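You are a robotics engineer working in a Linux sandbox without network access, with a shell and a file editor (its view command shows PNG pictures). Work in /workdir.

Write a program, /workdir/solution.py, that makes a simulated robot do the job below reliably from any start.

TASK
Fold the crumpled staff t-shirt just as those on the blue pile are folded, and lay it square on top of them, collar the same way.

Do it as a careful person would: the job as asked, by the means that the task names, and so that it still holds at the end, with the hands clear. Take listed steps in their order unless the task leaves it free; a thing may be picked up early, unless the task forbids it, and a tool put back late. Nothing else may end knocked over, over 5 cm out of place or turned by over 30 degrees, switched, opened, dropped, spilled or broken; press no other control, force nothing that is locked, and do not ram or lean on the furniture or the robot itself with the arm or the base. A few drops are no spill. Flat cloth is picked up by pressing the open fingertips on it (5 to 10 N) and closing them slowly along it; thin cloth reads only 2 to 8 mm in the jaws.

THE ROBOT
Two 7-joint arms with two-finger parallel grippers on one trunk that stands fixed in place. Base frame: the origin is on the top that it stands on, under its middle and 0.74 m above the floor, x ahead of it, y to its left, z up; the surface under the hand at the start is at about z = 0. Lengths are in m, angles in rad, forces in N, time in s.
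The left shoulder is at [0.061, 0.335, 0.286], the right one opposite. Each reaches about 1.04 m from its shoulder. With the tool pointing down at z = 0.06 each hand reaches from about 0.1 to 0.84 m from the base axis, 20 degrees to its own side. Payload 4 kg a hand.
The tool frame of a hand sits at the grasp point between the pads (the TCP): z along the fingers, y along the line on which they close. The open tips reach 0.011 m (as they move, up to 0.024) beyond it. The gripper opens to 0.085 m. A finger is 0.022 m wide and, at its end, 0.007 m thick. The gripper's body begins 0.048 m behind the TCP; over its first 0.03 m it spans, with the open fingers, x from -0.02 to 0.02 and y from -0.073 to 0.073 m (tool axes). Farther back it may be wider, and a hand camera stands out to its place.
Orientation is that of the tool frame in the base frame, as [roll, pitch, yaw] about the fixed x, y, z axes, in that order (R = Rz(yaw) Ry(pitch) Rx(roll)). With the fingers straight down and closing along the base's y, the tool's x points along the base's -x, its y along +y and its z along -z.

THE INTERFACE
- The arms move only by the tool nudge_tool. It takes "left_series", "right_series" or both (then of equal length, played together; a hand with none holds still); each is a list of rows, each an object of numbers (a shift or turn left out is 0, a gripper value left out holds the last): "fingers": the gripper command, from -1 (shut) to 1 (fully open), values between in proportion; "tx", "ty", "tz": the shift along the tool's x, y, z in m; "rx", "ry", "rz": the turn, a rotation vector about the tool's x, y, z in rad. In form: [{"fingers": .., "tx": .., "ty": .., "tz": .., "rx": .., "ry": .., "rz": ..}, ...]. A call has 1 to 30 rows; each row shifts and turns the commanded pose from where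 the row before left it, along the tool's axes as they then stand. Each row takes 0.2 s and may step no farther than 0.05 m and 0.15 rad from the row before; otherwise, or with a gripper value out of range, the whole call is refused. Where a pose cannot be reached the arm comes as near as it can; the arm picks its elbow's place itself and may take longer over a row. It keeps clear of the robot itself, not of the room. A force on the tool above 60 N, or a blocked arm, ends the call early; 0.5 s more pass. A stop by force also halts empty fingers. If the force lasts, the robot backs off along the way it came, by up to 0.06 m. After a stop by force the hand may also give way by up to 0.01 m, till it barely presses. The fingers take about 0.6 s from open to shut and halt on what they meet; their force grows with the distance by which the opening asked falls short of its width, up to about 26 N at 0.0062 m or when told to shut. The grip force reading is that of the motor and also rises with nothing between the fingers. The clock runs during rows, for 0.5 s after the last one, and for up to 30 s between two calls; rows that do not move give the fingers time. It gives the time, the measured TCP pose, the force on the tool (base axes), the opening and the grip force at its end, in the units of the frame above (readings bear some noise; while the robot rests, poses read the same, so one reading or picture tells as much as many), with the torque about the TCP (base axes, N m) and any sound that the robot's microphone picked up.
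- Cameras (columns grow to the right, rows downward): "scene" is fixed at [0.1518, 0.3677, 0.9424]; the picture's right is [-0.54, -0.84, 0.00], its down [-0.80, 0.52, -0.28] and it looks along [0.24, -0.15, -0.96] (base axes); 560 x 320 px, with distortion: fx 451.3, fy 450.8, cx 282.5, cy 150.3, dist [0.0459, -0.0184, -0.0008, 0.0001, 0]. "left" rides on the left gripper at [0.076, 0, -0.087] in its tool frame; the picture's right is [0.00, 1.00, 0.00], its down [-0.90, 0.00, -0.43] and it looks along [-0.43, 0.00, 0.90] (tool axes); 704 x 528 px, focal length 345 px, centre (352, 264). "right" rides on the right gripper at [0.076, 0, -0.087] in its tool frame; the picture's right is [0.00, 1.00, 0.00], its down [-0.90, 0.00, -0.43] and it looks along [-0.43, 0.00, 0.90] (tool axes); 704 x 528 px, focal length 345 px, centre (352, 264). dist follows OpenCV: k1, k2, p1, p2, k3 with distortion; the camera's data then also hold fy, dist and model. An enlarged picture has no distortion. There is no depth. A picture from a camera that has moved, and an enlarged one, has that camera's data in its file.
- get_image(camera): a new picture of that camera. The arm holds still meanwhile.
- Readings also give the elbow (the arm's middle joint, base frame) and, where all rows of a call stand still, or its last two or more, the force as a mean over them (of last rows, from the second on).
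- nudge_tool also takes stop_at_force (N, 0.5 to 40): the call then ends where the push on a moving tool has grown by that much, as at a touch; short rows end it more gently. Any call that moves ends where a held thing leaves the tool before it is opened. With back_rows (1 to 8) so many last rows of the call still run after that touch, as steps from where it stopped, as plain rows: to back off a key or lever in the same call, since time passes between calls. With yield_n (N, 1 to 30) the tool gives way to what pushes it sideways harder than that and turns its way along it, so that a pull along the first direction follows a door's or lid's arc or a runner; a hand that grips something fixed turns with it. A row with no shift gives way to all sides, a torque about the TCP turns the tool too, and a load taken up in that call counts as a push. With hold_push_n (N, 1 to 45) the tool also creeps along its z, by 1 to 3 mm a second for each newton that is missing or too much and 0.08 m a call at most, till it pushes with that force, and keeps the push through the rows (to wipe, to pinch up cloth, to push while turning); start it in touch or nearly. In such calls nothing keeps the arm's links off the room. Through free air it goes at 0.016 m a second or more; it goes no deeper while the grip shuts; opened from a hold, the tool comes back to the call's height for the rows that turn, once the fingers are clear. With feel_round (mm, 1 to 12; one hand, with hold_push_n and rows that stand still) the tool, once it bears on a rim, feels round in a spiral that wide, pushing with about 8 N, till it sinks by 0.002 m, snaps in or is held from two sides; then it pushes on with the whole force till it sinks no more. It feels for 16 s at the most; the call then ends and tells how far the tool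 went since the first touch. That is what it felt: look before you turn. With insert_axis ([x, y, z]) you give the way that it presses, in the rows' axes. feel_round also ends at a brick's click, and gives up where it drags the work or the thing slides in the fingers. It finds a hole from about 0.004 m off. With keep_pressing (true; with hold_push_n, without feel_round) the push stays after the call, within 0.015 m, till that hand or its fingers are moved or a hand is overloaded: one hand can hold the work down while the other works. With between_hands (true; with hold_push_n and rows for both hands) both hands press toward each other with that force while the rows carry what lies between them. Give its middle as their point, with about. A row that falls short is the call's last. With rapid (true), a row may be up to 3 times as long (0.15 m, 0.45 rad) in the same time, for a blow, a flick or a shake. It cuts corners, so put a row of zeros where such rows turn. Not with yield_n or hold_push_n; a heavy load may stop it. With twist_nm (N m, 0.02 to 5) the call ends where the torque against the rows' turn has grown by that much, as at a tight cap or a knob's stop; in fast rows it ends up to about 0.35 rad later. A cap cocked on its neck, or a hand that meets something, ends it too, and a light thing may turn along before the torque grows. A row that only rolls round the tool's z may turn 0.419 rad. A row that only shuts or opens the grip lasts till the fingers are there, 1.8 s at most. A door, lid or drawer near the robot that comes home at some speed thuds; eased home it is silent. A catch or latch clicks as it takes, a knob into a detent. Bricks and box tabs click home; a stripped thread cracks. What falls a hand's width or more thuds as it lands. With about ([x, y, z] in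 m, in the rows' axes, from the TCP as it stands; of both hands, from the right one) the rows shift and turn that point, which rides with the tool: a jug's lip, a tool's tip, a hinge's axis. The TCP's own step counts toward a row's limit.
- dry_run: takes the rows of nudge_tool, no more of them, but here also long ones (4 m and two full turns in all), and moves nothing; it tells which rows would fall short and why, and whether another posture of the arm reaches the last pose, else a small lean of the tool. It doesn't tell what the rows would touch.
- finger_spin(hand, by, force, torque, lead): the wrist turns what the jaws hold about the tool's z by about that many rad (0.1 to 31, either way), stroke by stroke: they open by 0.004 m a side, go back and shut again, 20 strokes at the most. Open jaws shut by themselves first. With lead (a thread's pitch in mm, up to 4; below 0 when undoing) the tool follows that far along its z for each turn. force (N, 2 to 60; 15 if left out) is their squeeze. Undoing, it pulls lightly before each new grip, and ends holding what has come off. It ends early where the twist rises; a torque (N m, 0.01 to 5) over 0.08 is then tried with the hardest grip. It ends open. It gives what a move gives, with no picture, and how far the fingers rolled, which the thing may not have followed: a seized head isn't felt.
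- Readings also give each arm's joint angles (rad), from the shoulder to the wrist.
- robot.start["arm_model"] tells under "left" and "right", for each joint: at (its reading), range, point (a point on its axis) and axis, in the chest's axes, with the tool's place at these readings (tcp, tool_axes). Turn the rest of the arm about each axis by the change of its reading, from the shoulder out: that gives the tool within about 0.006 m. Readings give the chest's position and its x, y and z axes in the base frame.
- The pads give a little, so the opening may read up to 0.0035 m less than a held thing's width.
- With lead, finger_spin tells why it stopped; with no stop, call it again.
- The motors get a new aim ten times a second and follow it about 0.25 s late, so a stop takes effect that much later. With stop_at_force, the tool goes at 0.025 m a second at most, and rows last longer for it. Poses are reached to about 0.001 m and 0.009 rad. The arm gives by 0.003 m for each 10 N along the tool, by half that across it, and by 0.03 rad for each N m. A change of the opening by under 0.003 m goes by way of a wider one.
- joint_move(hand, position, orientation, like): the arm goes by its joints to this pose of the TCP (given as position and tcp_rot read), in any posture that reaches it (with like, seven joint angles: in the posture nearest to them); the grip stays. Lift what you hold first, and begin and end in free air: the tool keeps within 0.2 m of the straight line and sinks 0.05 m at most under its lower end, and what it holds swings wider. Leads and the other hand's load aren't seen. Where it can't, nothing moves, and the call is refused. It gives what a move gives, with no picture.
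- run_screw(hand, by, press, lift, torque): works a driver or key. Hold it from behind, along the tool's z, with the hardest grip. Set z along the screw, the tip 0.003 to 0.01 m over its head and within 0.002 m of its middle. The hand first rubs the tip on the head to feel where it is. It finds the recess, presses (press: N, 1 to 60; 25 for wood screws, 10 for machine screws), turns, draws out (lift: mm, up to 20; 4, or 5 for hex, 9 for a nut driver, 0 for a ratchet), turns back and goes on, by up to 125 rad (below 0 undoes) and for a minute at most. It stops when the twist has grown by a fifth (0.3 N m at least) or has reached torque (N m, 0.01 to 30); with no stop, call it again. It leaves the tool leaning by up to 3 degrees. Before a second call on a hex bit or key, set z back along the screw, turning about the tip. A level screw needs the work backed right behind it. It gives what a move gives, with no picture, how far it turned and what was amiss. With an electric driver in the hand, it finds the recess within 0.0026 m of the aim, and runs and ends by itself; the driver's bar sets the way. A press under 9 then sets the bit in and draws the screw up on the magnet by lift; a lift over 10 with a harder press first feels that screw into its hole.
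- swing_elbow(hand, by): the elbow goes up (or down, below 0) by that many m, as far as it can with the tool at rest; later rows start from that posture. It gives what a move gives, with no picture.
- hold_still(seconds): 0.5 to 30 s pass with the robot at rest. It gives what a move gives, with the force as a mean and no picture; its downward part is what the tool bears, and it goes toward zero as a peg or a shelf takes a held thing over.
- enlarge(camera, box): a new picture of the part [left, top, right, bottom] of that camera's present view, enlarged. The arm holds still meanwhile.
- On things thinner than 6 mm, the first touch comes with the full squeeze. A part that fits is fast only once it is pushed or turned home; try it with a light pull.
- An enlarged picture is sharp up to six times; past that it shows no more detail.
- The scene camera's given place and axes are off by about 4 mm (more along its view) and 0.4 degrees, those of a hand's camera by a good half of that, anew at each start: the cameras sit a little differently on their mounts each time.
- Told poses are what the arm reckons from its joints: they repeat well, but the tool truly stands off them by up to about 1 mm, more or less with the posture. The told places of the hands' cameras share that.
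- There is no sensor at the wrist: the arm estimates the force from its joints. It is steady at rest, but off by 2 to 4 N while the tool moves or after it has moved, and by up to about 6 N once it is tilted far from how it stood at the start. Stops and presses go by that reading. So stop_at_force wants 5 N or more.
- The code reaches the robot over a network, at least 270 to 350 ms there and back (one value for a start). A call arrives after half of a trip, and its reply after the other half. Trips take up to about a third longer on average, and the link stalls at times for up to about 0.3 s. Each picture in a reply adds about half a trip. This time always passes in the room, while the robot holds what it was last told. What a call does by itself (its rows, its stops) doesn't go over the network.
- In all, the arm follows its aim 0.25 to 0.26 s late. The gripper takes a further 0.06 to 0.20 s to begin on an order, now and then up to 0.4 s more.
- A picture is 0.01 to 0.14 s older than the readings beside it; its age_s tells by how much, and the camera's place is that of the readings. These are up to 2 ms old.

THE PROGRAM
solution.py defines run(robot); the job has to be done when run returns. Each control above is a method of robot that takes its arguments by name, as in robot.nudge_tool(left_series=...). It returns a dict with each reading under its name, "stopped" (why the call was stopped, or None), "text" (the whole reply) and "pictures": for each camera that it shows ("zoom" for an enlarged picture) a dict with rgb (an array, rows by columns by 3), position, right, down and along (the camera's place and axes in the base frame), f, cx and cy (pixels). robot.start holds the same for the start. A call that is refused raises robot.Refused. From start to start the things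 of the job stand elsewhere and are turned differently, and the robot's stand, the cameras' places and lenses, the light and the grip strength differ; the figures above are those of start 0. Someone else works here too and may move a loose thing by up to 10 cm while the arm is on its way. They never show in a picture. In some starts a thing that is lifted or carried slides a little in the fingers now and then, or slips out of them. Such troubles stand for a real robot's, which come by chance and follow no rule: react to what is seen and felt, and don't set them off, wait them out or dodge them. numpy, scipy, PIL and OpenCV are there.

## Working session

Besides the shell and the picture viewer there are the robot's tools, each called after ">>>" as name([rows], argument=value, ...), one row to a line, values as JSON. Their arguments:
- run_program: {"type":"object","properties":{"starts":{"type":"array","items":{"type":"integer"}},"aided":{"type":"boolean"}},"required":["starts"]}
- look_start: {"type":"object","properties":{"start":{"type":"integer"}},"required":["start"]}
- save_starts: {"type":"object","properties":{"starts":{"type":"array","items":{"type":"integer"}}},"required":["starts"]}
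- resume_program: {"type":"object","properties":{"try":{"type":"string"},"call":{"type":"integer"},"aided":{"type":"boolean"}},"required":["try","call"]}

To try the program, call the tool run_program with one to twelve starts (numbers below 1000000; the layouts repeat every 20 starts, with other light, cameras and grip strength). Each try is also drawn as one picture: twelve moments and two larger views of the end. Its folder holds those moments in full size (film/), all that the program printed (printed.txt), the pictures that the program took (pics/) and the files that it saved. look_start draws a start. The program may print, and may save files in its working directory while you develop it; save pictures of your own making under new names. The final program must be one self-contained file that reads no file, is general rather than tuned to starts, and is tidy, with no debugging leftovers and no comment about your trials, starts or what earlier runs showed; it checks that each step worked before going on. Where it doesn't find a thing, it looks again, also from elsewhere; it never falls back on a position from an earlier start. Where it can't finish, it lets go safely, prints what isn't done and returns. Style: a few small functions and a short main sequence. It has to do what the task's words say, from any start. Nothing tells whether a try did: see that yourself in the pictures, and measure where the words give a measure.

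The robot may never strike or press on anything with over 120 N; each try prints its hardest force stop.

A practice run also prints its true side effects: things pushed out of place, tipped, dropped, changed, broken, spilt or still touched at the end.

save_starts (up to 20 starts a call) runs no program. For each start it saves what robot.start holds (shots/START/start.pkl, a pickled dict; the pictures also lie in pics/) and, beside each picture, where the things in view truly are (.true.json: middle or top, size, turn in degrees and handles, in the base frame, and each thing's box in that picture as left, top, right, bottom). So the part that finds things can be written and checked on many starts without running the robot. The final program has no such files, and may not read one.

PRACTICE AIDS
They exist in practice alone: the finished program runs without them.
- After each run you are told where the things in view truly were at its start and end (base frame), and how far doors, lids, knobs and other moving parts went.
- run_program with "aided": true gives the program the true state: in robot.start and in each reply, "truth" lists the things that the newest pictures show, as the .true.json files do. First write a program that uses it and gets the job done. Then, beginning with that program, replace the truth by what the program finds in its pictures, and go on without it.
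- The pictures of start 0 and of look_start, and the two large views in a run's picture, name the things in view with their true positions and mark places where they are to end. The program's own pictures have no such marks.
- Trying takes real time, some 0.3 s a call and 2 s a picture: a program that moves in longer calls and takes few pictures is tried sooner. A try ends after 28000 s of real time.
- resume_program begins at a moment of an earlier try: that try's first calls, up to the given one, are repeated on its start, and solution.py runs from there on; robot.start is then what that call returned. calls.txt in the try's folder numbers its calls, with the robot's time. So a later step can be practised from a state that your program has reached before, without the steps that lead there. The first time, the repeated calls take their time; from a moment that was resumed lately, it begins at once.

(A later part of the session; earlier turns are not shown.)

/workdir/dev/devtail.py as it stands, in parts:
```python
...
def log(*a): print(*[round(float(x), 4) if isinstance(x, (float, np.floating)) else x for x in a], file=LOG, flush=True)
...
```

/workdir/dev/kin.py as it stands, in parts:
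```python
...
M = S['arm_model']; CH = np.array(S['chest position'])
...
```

View /workdir/dev/o.png

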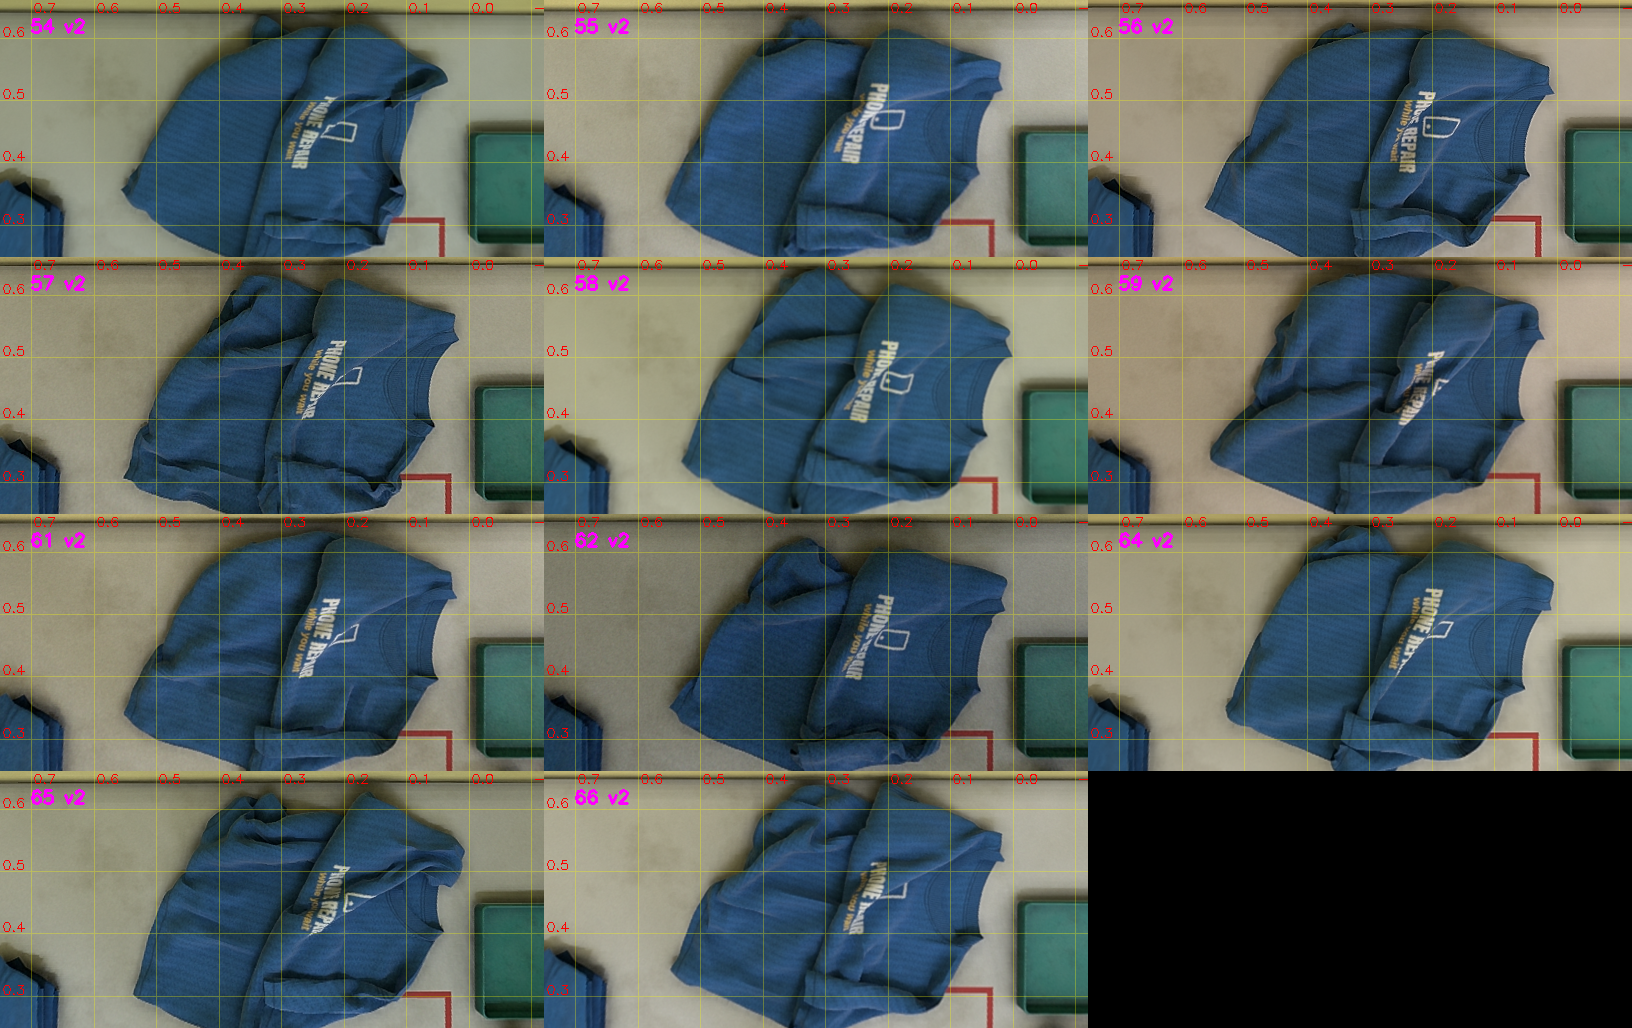

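```bash
cd /workdir/dev && python3 t4.py 020 'v2,v3,v4' 51,44,53 0.0016 1; grep -E '^(tips|s3|   T|strip|top)' ../runs/020_start51/log.txt | cut -c1-200; grep -E 'turn_over' ../runs/022_start54/log.txt | cut -c1-330;  grep -E 'turn_over' ../runs/022_start55/log.txt | cut -c1-330
```

```text
tips [0.3821 0.0496] []
s3 [0.3821 0.1062] [0.3178 0.1417] 86.8151 [0.4245 0.5039]
strip 0.3341 0.3136 0.583 (array([0.452 , 0.2001]), -90.0, 0.9712723)
top [ 0.018  -0.145  -0.0077  0.0194  4.02  ] over 0.0089 0.0194 0.0024 0.0188 [0.006 0.024] (6.0, 0.9499561)
top [ 0.014  -0.1437  0.0002  0.01    0.3491] over 0.01 0.0091 0.0012 0.0177 [0.   0.02] (0.0, 0.9636407)
  [look/turn_over] real 185 t 52.2 | l [0.4811, 0.3203, 0.4604] F [-1.3, -0.6, 1.5] o 0.0851 q [0.3, 0.2, 0.4, 1.1, -0.1, 1.8, 0.1] 
  [pinch/turn_over] real 190 t 56.2 | l [0.5612, 0.3438, 0.1325] F [-1.8, 0.3, 1.1] o 0.0425 q [0.3, 0.5, 0.4, 1.9, -0.2, 0.5, -0.2] | r [0.5627, 0.0529, 0.132] F [-0.8, 0.9, -2.5] o 0.0425 q [1.0, 0.9, 0.4, 1.1, -0.1, 1.1, -1.2] 
  [pinch/turn_over] real 198 t 58.5 | l [0.5634, 0.343, 0.0322] F [-2.2, 0.1, 0.7] o 0.0425 q [0.2, 0.7, 0.2, 2.0, -0.3, 0.2, -0.1] | r [0.5618, 0.0527, 0.0321] F [-0.5, 1.5, -2.0] o 0.0425 q [1.0, 1.0, 0.4, 1.2, -0.1, 0.9, -1.2] 
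  [pinch/turn_over] real 220 t 60.7 | l [0.5658, 0.344, 0.0272] F [-1.9, -0.1, 5.7] o 0.0275 q [0.2, 0.7, 0.2, 2.0, -0.3, 0.2, -0.1] | r [0.5652, 0.0522, 0.0292] F [-1.8, -0.4, 7.1] o 0.0284 q [0.9, 1.0, 0.4, 1.2, -0.1, 0.9, -1.2] 
  [pinch/turn_over] real 305 t 67.2 | l [0.5666, 0.3445, 0.0277] F [-0.7, 0.9, 7.4] o 0.0048 q [0.2, 0.7, 0.2, 2.0, -0.3, 0.2, -0.1] | r [0.5656, 0.0523, 0.0297] F [-0.8, -2.4, 7.6] o 0.0055 q [0.9, 1.0, 0.4, 1.2, -0.1, 0.9, -1.2] 
  [turn_over/<module>] real 354 t 70.8 | l [0.4435, 0.4299, 0.3971] F [-1.4, 0.8, 1.3] o 0.0033 q [0.1, -0.1, 0.3, 1.8, 0.1, 1.1, -0.1] | r [0.5192, 0.1514, 0.4095] F [-1.7, 0.1, -2.6] o 0.0029 q [1.3, 0.5, 0.4, 1.3, 0.4, 0.9, -0.9] 
  [turn_over/<module>] real 386 t 73.8 | l [0.3838, 0.5662, 0.6999] F [-1.0, 0.7, 1.4] o 0.0033 q [-0.1, -0.0, 0.5, 0.7, 0.1, 1.8, -0.1] | r [0.5798, 0.3497, 0.7154] F [-2.4, 2.7, -1.0] o 0.0024 q [1.1, 0.6, 0.2, 0.6, 0.5, 0.4, -0.6] 
  [turn_over/<module>] real 440 t 78.6 | l [0.3267, 0.4139, 0.2503] F [-0.3, -0.3, 0.1] o 0.0029 q [-0.1, 0.0, 0.3, 2.0, -0.1, 1.2, -0.6] | r [0.5751, 0.2618, 0.2588] F [-3.8, 1.6, -1.0] o 0.0024 q [0.7, 0.7, -0.1, 1.6, 0.6, -0.3, -0.4] 
  [turn_over/<module>] real 487 t 82.0 | l [0.2925, 0.1401, 0.0326] F [-2.0, 1.9, 1.5] o 0.0029 q [1.4, 0.9, 0.4, 1.9, 0.3, 1.0, -2.6] | r [0.5722, 0.0599, 0.0322] F [-2.7, 2.2, 3.5] o 0.0024 q [0.2, 1.1, -0.1, 1.8, 1.2, -0.8, -0.3] 
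  [turn_over/<module>] real 523 t 85.3 | l [0.284, 0.1114, 0.1275] F [-1.9, -0.3, -0.1] o 0.0381 q [1.0, 0.3, 0.1, 2.2, 0.2, 0.7, -1.8] | r [0.5628, 0.0313, 0.126] F [-1.5, 3.5, 1.0] o 0.0385 q [0.4, 0.7, -0.1, 1.8, 1.7, -0.3, -1.2] 
  [look/turn_over] real 190 t 52.8 | l [0.4812, 0.3204, 0.4598] F [2.6, -0.8, 0.3] o 0.0851 q [0.1, 0.2, 0.1, 1.1, -0.0, 1.8, 0.0] 
  [pinch/turn_over] real 196 t 56.7 | l [0.5415, 0.3159, 0.1305] F [3.0, 0.3, -1.3] o 0.0428 q [0.2, 0.6, 0.2, 1.7, -0.1, 0.8, -0.4] | r [0.5528, 0.0269, 0.132] F [-0.3, -2.2, -0.1] o 0.0425 q [0.9, 0.8, 0.4, 1.2, -0.1, 1.0, -1.1] 
  [pinch/turn_over] real 205 t 59.2 | l [0.543, 0.3141, 0.0313] F [2.4, 0.0, 2.8] o 0.0428 q [0.1, 0.7, 0.1, 1.8, -0.1, 0.5, -0.3] | r [0.5533, 0.0256, 0.0318] F [-0.5, -1.2, 1.1] o 0.0425 q [0.9, 1.0, 0.3, 1.3, -0.2, 0.8, -1.1] 
  [pinch/turn_over] real 278 t 65.7 | l [0.5442, 0.3147, 0.0267] F [2.1, -0.2, 7.0] o 0.0281 q [0.1, 0.7, 0.1, 1.8, -0.1, 0.5, -0.3] | r [0.5553, 0.0269, 0.0267] F [-2.6, -0.6, 6.5] o 0.0288 q [0.9, 1.0, 0.3, 1.3, -0.2, 0.8, -1.1] 
  [pinch/turn_over] real 379 t 72.4 | l [0.5445, 0.3143, 0.0272] F [1.6, -1.0, 6.8] o 0.0056 q [0.1, 0.7, 0.1, 1.8, -0.1, 0.5, -0.3] | r [0.5567, 0.0285, 0.0272] F [0.2, 0.8, 6.7] o 0.0065 q [0.9, 1.0, 0.3, 1.3, -0.2, 0.8, -1.1] 
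  [turn_over/<module>] real 432 t 76.6 | l [0.4436, 0.4292, 0.3954] F [0.7, -0.9, 0.4] o 0.0032 q [-0.0, -0.1, 0.2, 1.8, 0.0, 1.0, -0.1] | r [0.5215, 0.1512, 0.4085] F [0.4, -2.1, -1.4] o 0.0056 q [1.3, 0.5, 0.4, 1.2, 0.4, 0.9, -0.9] 
  [turn_over/<module>] real 471 t 79.5 | l [0.3852, 0.565, 0.6998] F [4.9, -1.7, -0.5] o 0.0032 q [-0.2, 0.0, 0.4, 0.7, 0.1, 1.8, -0.1] | r [0.5783, 0.3499, 0.7174] F [0.9, -2.8, -2.1] o 0.0056 q [1.1, 0.6, 0.2, 0.6, 0.5, 0.4, -0.6] 
  [turn_over/<module>] real 532 t 84.7 | l [0.33, 0.415, 0.2497] F [1.8, 0.0, -1.3] o 0.0032 q [-0.2, 0.1, 0.2, 2.0, -0.1, 1.2, -0.6] | r [0.5773, 0.2615, 0.2584] F [-1.2, -1.7, -1.1] o 0.0056 q [0.7, 0.7, -0.1, 1.6, 0.6, -0.3, -0.4] 
  [turn_over/<module>] real 573 t 88.3 | l [0.2952, 0.139, 0.0311] F [4.3, -0.1, 0.8] o 0.0032 q [1.4, 0.9, 0.3, 1.9, 0.3, 1.0, -2.7] | r [0.5715, 0.0598, 0.0321] F [0.4, -0.8, 3.4] o 0.0059 q [0.2, 1.1, -0.1, 1.8, 1.2, -0.8, -0.3] 
  [turn_over/<module>] real 606 t 92.7 | l [0.2867, 0.1122, 0.1265] F [2.2, 0.6, 1.7] o 0.0383 q [0.9, 0.3, -0.1, 2.2, 0.3, 0.7, -1.9] | r [0.5612, 0.0322, 0.125] F [1.1, -0.8, 0.1] o 0.038 q [0.4, 0.7, -0.1, 1.8, 1.7, -0.3, -1.2] 
```

View /workdir/dev/o.png

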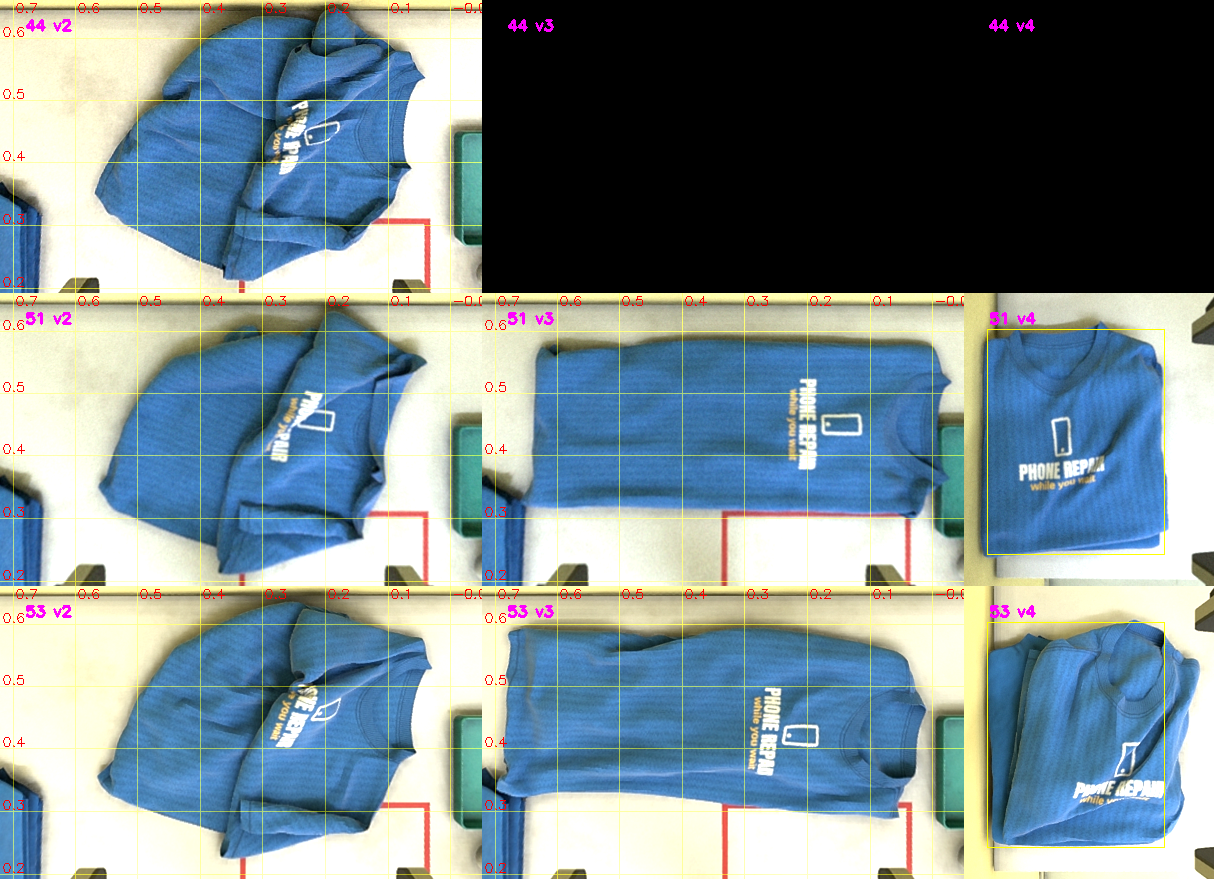

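```bash
cd /workdir/dev && cat > t12.py <<'E'
import glob,re,sys
for run in sys.argv[1:]:
  for d in sorted(glob.glob(f'/workdir/runs/{run}_start*')):
    L=open(d+'/log.txt').read()
    if 'pic v1' not in L: continue
    seg=L[L.index('pic v1'):]; seg=seg[:seg.index('pic v2')] if 'pic v2' in seg else seg
    g=lambda h:[round(float(x)*1e3,1) for x in re.findall(r'\| %s \[[^]]*\] F \[[^]]*\] o ([\d.]+)'%h,seg) if float(x)<0.015]
    tips=re.findall(r'^tips (.*)',L,re.M); s3=re.findall(r'^s3 (.*)',L,re.M)
    print(d.split('/')[-1],'L',g('l'),'R',g('r'),s3[0] if s3 else '', 'NOTIP' if tips and tips[0].endswith('[]') else '')
E
python3 t12.py 018 020 022; python3 t10.py 020 022
```

```text
018_start33 L [3.8, 3.8, 3.5, 3.5, 3.5] R [3.5, 3.5, 3.2, 3.5, 3.2] [0.3862 0.0867] [0.3268 0.1326] 82.1071 [0.3832 0.5002] NOTIP
018_start34 L [6.0, 3.2, 3.2, 3.2, 3.2] R [5.6, 3.2, 3.2, 3.2, 3.2] [0.3511 0.0432] [0.3032 0.1021] 75.116 [0.3751 0.4922] 
018_start35 L [6.1, 3.5, 3.5, 3.5, 3.5] R [4.5, 4.0, 4.0, 4.0, 4.0] [0.3574 0.0521] [0.3178 0.1187] 70.54 [0.3747 0.4983] 
018_start36 L [4.8, 4.1, 4.1, 4.1, 4.1] R [6.7, 5.9, 5.9, 5.9, 6.3] [0.3895 0.0626] [0.3477 0.1276] 71.6129 [0.4451 0.4353] 
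018_start37 L [4.1, 4.1, 4.1, 3.6, 3.6] R [4.3, 4.1, 4.1, 4.1, 4.1] [0.3767 0.0643] [0.3247 0.1196] 77.294 [0.3886 0.5036] 
018_start38 L [5.6, 5.3, 5.3, 5.3, 5.3] R [4.0, 3.6, 3.6, 3.6, 3.6] [0.3752 0.0881] [0.3178 0.1378] 80.3803 [0.3996 0.4778] NOTIP
018_start39 L [6.4, 5.6, 3.6, 3.6, 3.6] R [6.8, 6.4, 6.4, 6.4, 6.0] [0.3799 0.0457] [0.3263 0.0987] 78.4418 [0.368  0.4923] 
018_start41 L [5.2, 5.2, 4.8, 4.8, 4.8] R [5.6, 4.0, 4.0, 4.0, 4.0] [0.3588 0.0385] [0.311  0.0989] 74.6522 [0.3908 0.4857] 
018_start47 L [3.6, 3.6, 3.6, 3.2, 3.2] R [2.7, 2.7, 2.7, 2.7, 2.7] [0.3761 0.0521] [0.3241 0.1082] 77.0196 [0.3847 0.5041] 
018_start48 L [4.3, 4.1, 4.1, 4.1, 4.1] R [4.3, 4.3, 4.3, 4.3, 4.1] [0.3801 0.069 ] [0.33   0.1255] 76.4542 [0.3812 0.4972] 
018_start50 L [4.0, 4.0, 4.0, 3.6, 3.6] R [4.4, 4.0, 4.0, 4.0, 4.0] [0.3573 0.0318] [0.3073 0.0896] 76.0061 [0.379  0.4922] 
018_start52 L [5.5, 5.1, 5.1, 5.5, 5.5] R [3.6, 3.2, 3.2, 3.2, 3.2] [0.3866 0.0825] [0.3303 0.1334] 79.7362 [0.3875 0.4826] NOTIP
020_start33 L [5.1, 4.8, 4.8, 4.8, 4.8] R [3.5, 3.2, 3.2, 3.2, 3.2] [0.3928 0.0571] [0.341  0.1126] 77.21 [0.4026 0.4995] 
020_start37 L [5.2, 5.2, 5.2, 5.2, 5.2] R [6.4, 6.4, 6.4, 6.4, 6.4] [0.3864 0.0581] [0.3442 0.1234] 71.6817 [0.4248 0.5085] 
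020_start38 L [4.8, 4.8, 3.2, 3.2, 3.2] R [4.8, 4.8, 4.3, 4.3, 4.8] [0.3902 0.0333] [0.3439 0.095 ] 73.8381 [0.4114 0.485 ] 
020_start42 L [5.2, 4.8, 3.2, 3.2, 3.2] R [4.8, 4.8, 4.8, 4.3, 4.8] [0.3851 0.0555] [0.3407 0.1178] 73.1667 [0.4281 0.4748] 
020_start43 L [5.3, 3.0, 3.0, 2.7, 2.7] R [4.2, 4.2, 4.2, 4.2, 4.2] [0.3786 0.0385] [0.3316 0.099 ] 74.4222 [0.4032 0.4787] 
020_start44 L [6.8, 3.6, 3.6, 3.6, 3.6] R [5.6, 5.2, 5.2, 5.6, 5.6] [0.3896 0.0634] [0.3346 0.1146] 79.3919 [0.4193 0.5035] 
020_start45 L [5.2, 4.8, 4.8, 5.2, 5.2] R [4.4, 4.0, 4.0, 4.0, 4.0] [0.3659 0.0478] [0.3274 0.115 ] 70.0292 [0.4279 0.4786] 
020_start46 L [4.4, 4.1, 4.1, 4.4, 4.1] R [6.8, 6.5, 6.5, 6.5, 6.8] [0.3898 0.0546] [0.3367 0.1079] 78.2525 [0.3953 0.5044] 
020_start48 L [3.2, 3.2, 3.2, 3.2, 3.2] R [4.3, 4.1, 4.1, 4.1, 4.1] [0.3772 0.0536] [0.331  0.1156] 73.7064 [0.41  0.479] 
020_start49 L [4.4, 4.1, 4.1, 4.1, 4.1] R [5.9, 5.2, 5.2, 5.2, 5.2] [0.388  0.0616] [0.3361 0.117 ] 77.2549 [0.4072 0.5008] 
020_start51 L [4.3, 4.3, 4.3, 4.3, 4.3] R [2.3, 2.3, 2.3, 2.3, 2.3] [0.3821 0.1062] [0.3178 0.1417] 86.8151 [0.4245 0.5039] NOTIP
020_start53 L [5.3, 4.6, 4.6, 4.6, 4.6] R [6.8, 6.1, 6.1, 6.1, 6.8] [0.3916 0.056 ] [0.3431 0.1163] 74.8459 [0.4235 0.4969] 
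022_start54 L [4.8, 3.3, 3.3, 2.9, 2.9] R [5.5, 2.9, 2.4, 2.4, 2.4] [0.3615 0.1058] [0.3019 0.1483] 83.4781 [0.4251 0.4837] NOTIP
022_start55 L [5.6, 3.2, 3.2, 3.2, 3.2] R [6.5, 5.6, 5.6, 5.6, 5.9] [0.383  0.0557] [0.3397 0.1178] 72.9134 [0.4093 0.4906] 
022_start56 L [2.8, 2.8, 2.8, 2.8, 2.8] R [2.0, 2.0, 2.0, 2.0, 2.0] [0.3787 0.0466] [0.3355 0.1088] 72.8781 [0.3998 0.4974] 
022_start57 L [4.2, 4.2, 4.2, 4.2, 4.2] R [5.3, 4.9, 4.9, 4.9, 4.9] [0.3896 0.0581] [0.3383 0.1117] 77.7511 [0.3866 0.4893] NOTIP
022_start58 L [4.3, 4.0, 4.0, 4.0, 4.0] R [4.3, 4.0, 4.0, 4.0, 4.0] [0.3723 0.0454] [0.3231 0.1005] 76.7387 [0.4123 0.4716] 
022_start59 L [5.1, 5.1, 5.1, 5.1, 5.1] R [3.2, 3.2, 3.2, 3.2, 3.2] [0.3964 0.055 ] [0.3497 0.1132] 75.0771 [0.4008 0.4793] 
022_start61 L [4.8, 3.2, 3.2, 3.2, 3.2] R [5.1, 5.1, 5.1, 5.1, 5.6] [0.3948 0.0529] [0.348  0.1111] 75.0732 [0.4176 0.4825] 
022_start62 L [5.2, 3.2, 3.2, 3.2, 3.2] R [5.9, 5.6, 5.6, 5.6, 5.9] [0.376  0.0543] [0.3326 0.116 ] 73.0817 [0.4244 0.4713] 
022_start63 L [3.2, 3.2, 3.2, 3.2, 3.2, 3.2, 3.2, 0.0, 0.0, 0.0, 0.0, 0.0, 0.0, 0.0, 0.0] R [6.1, 4.4, 4.4, 4.4, 4.0, 4.0, 4.0, 0.0, 0.0, 0.0, 0.0, 0.0, 0.0, 0.0, 0.0]  
022_start64 L [5.1, 4.5, 4.5, 4.5, 4.8] R [4.5, 4.5, 3.8, 3.8, 4.5] [0.3811 0.0544] [0.3383 0.1164] 72.7939 [0.4179 0.4728] 
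022_start65 L [6.5, 3.1, 3.1, 3.1, 3.1] R [7.1, 4.3, 4.3, 4.3, 4.3] [0.4033 0.0426] [0.3521 0.096 ] 77.81 [0.3894 0.4879] 
022_start66 L [3.2, 3.2, 3.2, 3.2, 3.2] R [5.6, 5.6, 5.2, 5.2, 5.6] [0.3912 0.0521] [0.3458 0.1112] 74.4125 [0.421  0.4879] 
020_start33 [0.3928 0.0571] [0.341  0.1126] 77.21 [0.4026 0.4995] L [5.1, 4.8] R [4.8, 3.2] T [-2.4, -3.0, 0.8, 1.0] S4 [4.5, 2.6, 2.6, 2.6]
020_start37 [0.3864 0.0581] [0.3442 0.1234] 71.6817 [0.4248 0.5085] L [7.6, 4.1] R [6.0, 5.2] T [2.2, 3.4, 4.5, 7.3] S4 [8.0, 7.6, 7.1, 7.1]
020_start38 [0.3902 0.0333] [0.3439 0.095 ] 73.8381 [0.4114 0.485 ] L [5.3, 5.3] R [4.8, 4.3] T [2.2, 2.9, 2.6, 5.2] S4 [7.9, 6.7, 6.7, 6.5]
020_start42 [0.3851 0.0555] [0.3407 0.1178] 73.1667 [0.4281 0.4748] L [4.1, 4.1] R [3.2, 3.2] T [-0.3, -0.3, 0.6, 2.0] S4 [6.4, 6.4, 6.4, 6.0]
020_start43 [0.3786 0.0385] [0.3316 0.099 ] 74.4222 [0.4032 0.4787] L [4.2, 3.4] R [4.9, 4.6] T [2.1, 4.0, 5.5, 8.7] S4 [7.6, 7.2, 7.2, 6.8]
020_start44 [0.3896 0.0634] [0.3346 0.1146] 79.3919 [0.4193 0.5035] L [6.8, 4.0] R [6.0, 5.2] T [1.9, 1.2, 2.7] S4 
020_start45 [0.3659 0.0478] [0.3274 0.115 ] 70.0292 [0.4279 0.4786] L [4.8, 4.0] R [6.0, 5.6] T [2.1, 3.4, 4.8, 5.8] S4 [7.6, 6.8, 6.8, 6.0]
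020_start46 [0.3898 0.0546] [0.3367 0.1079] 78.2525 [0.3953 0.5044] L [4.1, 3.6] R [4.1, 4.1] T [-0.9, 0.0, 4.2, 3.8] S4 [6.0, 3.6, 3.6, 3.6]
020_start48 [0.3772 0.0536] [0.331  0.1156] 73.7064 [0.41  0.479] L [5.1, 4.9] R [5.1, 4.9] T [3.8, 4.4, 5.3, 6.4] S4 [6.7, 5.9, 5.9, 4.9]
020_start49 [0.388  0.0616] [0.3361 0.117 ] 77.2549 [0.4072 0.5008] L [4.4, 4.1] R [4.4, 4.4] T [5.7] S4 [3.0, 2.2, 2.2, 2.2]
020_start51 [0.3821 0.1062] [0.3178 0.1417] 86.8151 [0.4245 0.5039] L [6.3, 6.3] R [6.3, 5.0] T [] S4 [5.3, 3.3, 3.3, 3.3]
020_start53 [0.3916 0.056 ] [0.3431 0.1163] 74.8459 [0.4235 0.4969] L [4.2, 3.4] R [4.9, 4.6] T [1.7, 4.6, 3.8, 8.0] S4 [4.9, 3.0, 3.0, 3.0]
022_start54 [0.3615 0.1058] [0.3019 0.1483] 83.4781 [0.4251 0.4837] L [6.4, 0.0] R [7.3, 4.4] T [] S4 
022_start55 [0.383  0.0557] [0.3397 0.1178] 72.9134 [0.4093 0.4906] L [4.3, 4.3] R [6.5, 5.2] T [1.2, 2.4, 5.0] S4 [7.6, 7.2, 7.2, 6.8]
022_start56 [0.3787 0.0466] [0.3355 0.1088] 72.8781 [0.3998 0.4974] L [4.5, 3.9] R [5.3, 3.1] T [4.6, 6.2] S4 [8.1, 7.3, 7.3, 6.7]
022_start57 [0.3896 0.0581] [0.3383 0.1117] 77.7511 [0.3866 0.4893] L [4.2, 3.4] R [4.2, 4.2] T [4.1, 6.4] S4 [4.6, 4.6, 4.6, 4.6]
022_start58 [0.3723 0.0454] [0.3231 0.1005] 76.7387 [0.4123 0.4716] L [4.9, 4.3] R [4.3, 4.0] T [0.4, 1.1, 2.1] S4 [4.9, 4.9, 4.9, 4.9]
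022_start59 [0.3964 0.055 ] [0.3497 0.1132] 75.0771 [0.4008 0.4793] L [4.4, 4.0] R [3.6, 3.2] T [5.2] S4 [5.1, 6.5, 6.1, 6.1]
022_start61 [0.3948 0.0529] [0.348  0.1111] 75.0732 [0.4176 0.4825] L [4.5, 4.0] R [4.8, 4.5] T [2.4, 5.4] S4 [5.1, 3.2, 3.2, 3.2]
022_start62 [0.376  0.0543] [0.3326 0.116 ] 73.0817 [0.4244 0.4713] L [4.9, 4.3] R [5.6, 3.6] T [4.9, 6.8] S4 [5.2, 3.2, 3.2, 2.9]
022_start64 [0.3811 0.0544] [0.3383 0.1164] 72.7939 [0.4179 0.4728] L [6.4, 5.1] R [4.8, 4.5] T [2.5, 1.0, 4.1] S4 [7.7, 7.7, 7.0, 6.7]
022_start65 [0.4033 0.0426] [0.3521 0.096 ] 77.81 [0.3894 0.4879] L [6.5, 3.7] R [6.5, 3.7] T [3.3, 4.9, 5.8] S4 [8.4, 7.7, 7.7, 7.7]
022_start66 [0.3912 0.0521] [0.3458 0.1112] 74.4125 [0.421  0.4879] L [5.2, 2.8] R [5.6, 3.2] T [3.0, 1.3, 4.2] S4 [4.4, 6.0, 2.8, 2.8]
```

```bash
cd /workdir/dev && python3 -c "
import kin; print(kin.M['left']['range'])"; grep -E 'turn_over' ../runs/022_start63/log.txt | sed -n 6,11p | cut -c1-420; grep -h 'turn_over/<module>' ../runs/02[02]_start*/log.txt | grep -E 'l \[0.2[89][0-9]*, 0.1[345]' | sed 's/.*| l \(.*\) | r.*/\1/' | cut -c1-120; ls ../runs/022_start63; cat ../runs/022_start63/printed.txt | head -20
```

```text
[[-3.05433, 3.05433], [-2.19911, 2.19911], [-3.05433, 3.05433], [0.03491, 2.53073], [-3.05433, 3.05433], [-2.04204, 2.04204], [-3.05433, 3.05433]]
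  [turn_over/<module>] real 383 t 70.1 | l [0.4433, 0.4306, 0.3939] F [3.7, -5.4, -1.9] o 0.0032 q [-0.1, -0.1, 0.1, 1.8, 0.0, 1.0, -0.0] | r [0.5206, 0.1512, 0.4109] F [-2.4, 3.9, -1.7] o 0.0044 q [1.3, 0.5, 0.4, 1.2, 0.4, 0.9, -0.9] 
  [turn_over/<module>] real 431 t 73.0 | l [0.3842, 0.5667, 0.7021] F [3.3, -5.2, -1.6] o 0.0032 q [-0.2, 0.0, 0.3, 0.7, 0.1, 1.8, -0.1] | r [0.5772, 0.3504, 0.7149] F [-4.3, 2.0, -2.2] o 0.0044 q [1.1, 0.6, 0.2, 0.6, 0.6, 0.4, -0.6] 
  [turn_over/<module>] real 494 t 77.7 | l [0.3262, 0.4178, 0.2508] F [4.2, -2.4, -0.1] o 0.0032 q [-0.3, 0.1, 0.1, 2.0, -0.1, 1.2, -0.6] | r [0.5742, 0.2612, 0.2585] F [-5.1, 3.1, -1.9] o 0.0044 q [0.7, 0.7, -0.1, 1.6, 0.6, -0.4, -0.5] 
  [turn_over/<module>] real 580 t 81.0 | l [0.3, 0.2238, 0.0925] F [3.2, -2.1, -1.9] o 0.0032 q [1.0, 0.5, 0.2, 2.3, 0.5, 0.7, -2.5] | r [0.5714, 0.1291, 0.0966] F [-5.1, 1.9, -1.0] o 0.004 q [0.4, 0.9, -0.1, 1.8, 1.0, -0.8, -0.4] stopped in row 9 (left hand): the force on the tool passed its limit at 60 N (the readings are from after the stop); the commanded pose is now the measured one
  [look/turn_over] real 656 t 90.4 | l [0.4792, 0.3203, 0.4603] F [1.9, 0.0, -1.0] o 0.0853 q [0.2, 0.2, 0.3, 1.1, -0.1, 1.8, 0.1] | r [0.4604, -0.0798, 0.3014] F [-0.3, 0.5, 0.4] o 0.0252 q [1.1, 0.5, 1.0, 1.4, 2.7, -1.5, -2.7] 
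  [look/turn_over] real 660 t 92.6 | l [0.4796, 0.4399, 0.441] F [0.9, -2.0, -0.6] o 0.0853 q [-0.0, 0.3, 0.4, 1.1, -0.1, 1.7, 0.4] 
[0.2845, 0.1418, 0.0312] F [4.8, 0.1, 2.5] o 0.0048 q [1.3, 0.9, 0.2, 1.9, 0.4, 1.0, -2.8]
[0.2924, 0.1418, 0.0314] F [2.5, 3.6, 1.5] o 0.0052 q [1.3, 0.9, 0.2, 1.9, 0.4, 1.0, -2.8]
[0.2922, 0.1418, 0.0319] F [3.0, 1.9, 1.8] o 0.0032 q [1.3, 0.9, 0.2, 1.9, 0.4, 1.0, -2.7]
[0.2883, 0.1423, 0.0321] F [2.7, 2.5, 3.2] o 0.0036 q [1.3, 0.9, 0.2, 1.9, 0.4, 1.0, -2.7]
[0.2881, 0.1422, 0.0327] F [5.2, -1.3, 4.0] o 0.0052 q [1.4, 0.9, 0.3, 1.9, 0.3, 1.0, -2.7]
[0.2901, 0.1404, 0.0308] F [1.8, -1.1, 2.7] o 0.0032 q [1.4, 0.9, 0.3, 1.9, 0.3, 1.0, -2.7]
[0.2927, 0.1411, 0.0309] F [3.5, -1.1, 2.3] o 0.0041 q [1.5, 1.0, 0.5, 1.9, 0.1, 0.9, -2.5]
[0.29, 0.1385, 0.0321] F [0.8, -1.8, -1.0] o 0.0043 q [1.3, 0.9, 0.2, 1.9, 0.4, 1.0, -2.8]
[0.2925, 0.1401, 0.0326] F [-2.0, 1.9, 1.5] o 0.0029 q [1.4, 0.9, 0.4, 1.9, 0.3, 1.0, -2.6]
[0.2952, 0.139, 0.0311] F [4.3, -0.1, 0.8] o 0.0032 q [1.4, 0.9, 0.3, 1.9, 0.3, 1.0, -2.7]
[0.2916, 0.1402, 0.0325] F [3.8, -1.6, 2.8] o 0.0028 q [1.3, 0.9, 0.2, 1.9, 0.4, 1.0, -2.7]
[0.2979, 0.1396, 0.0312] F [4.1, 1.9, 0.8] o 0.0042 q [1.4, 0.9, 0.3, 1.9, 0.3, 1.0, -2.6]
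[0.2913, 0.1406, 0.0318] F [2.7, -1.7, 1.6] o 0.004 q [1.4, 0.9, 0.4, 1.9, 0.3, 1.0, -2.6]
[0.2955, 0.1402, 0.0312] F [0.4, 1.4, 1.6] o 0.0051 q [1.3, 0.9, 0.2, 1.9, 0.4, 1.0, -2.8]
[0.2913, 0.1415, 0.0323] F [2.7, 2.3, 6.2] o 0.0032 q [1.3, 0.9, 0.2, 1.9, 0.4, 1.0, -2.8]
[0.2934, 0.1378, 0.0325] F [2.8, -1.8, 1.7] o 0.0032 q [1.4, 0.9, 0.3, 1.9, 0.3, 1.0, -2.7]
[0.29, 0.1406, 0.0317] F [1.6, 4.6, 1.9] o 0.0048 q [1.3, 0.9, 0.2, 1.9, 0.4, 1.0, -2.8]
[0.291, 0.1421, 0.0327] F [2.7, 1.9, 5.5] o 0.0031 q [1.4, 0.9, 0.3, 1.9, 0.3, 1.0, -2.6]
[0.2936, 0.1408, 0.0314] F [4.6, 0.4, 7.2] o 0.0032 q [1.3, 0.9, 0.2, 1.9, 0.4, 1.0, -2.7]
calls.txt
film
film.png
log.txt
p_h0_left.pkl
p_h1_left.pkl
p_h1b_left.pkl
p_h1c_left.pkl
p_v0_left.pkl
p_v1_left.pkl
p_v1b_left.pkl
p_v1c_left.pkl
p_v1d_left.pkl
p_v1e_left.pkl
p_v1f_left.pkl
p_vs_left.pkl
p_vsb_left.pkl
p_vsc_left.pkl
pics
printed.txt
solution.py
Not done: the shirt does not lie neatly folded on the pile (turn over: the left hand holds no cloth).
```

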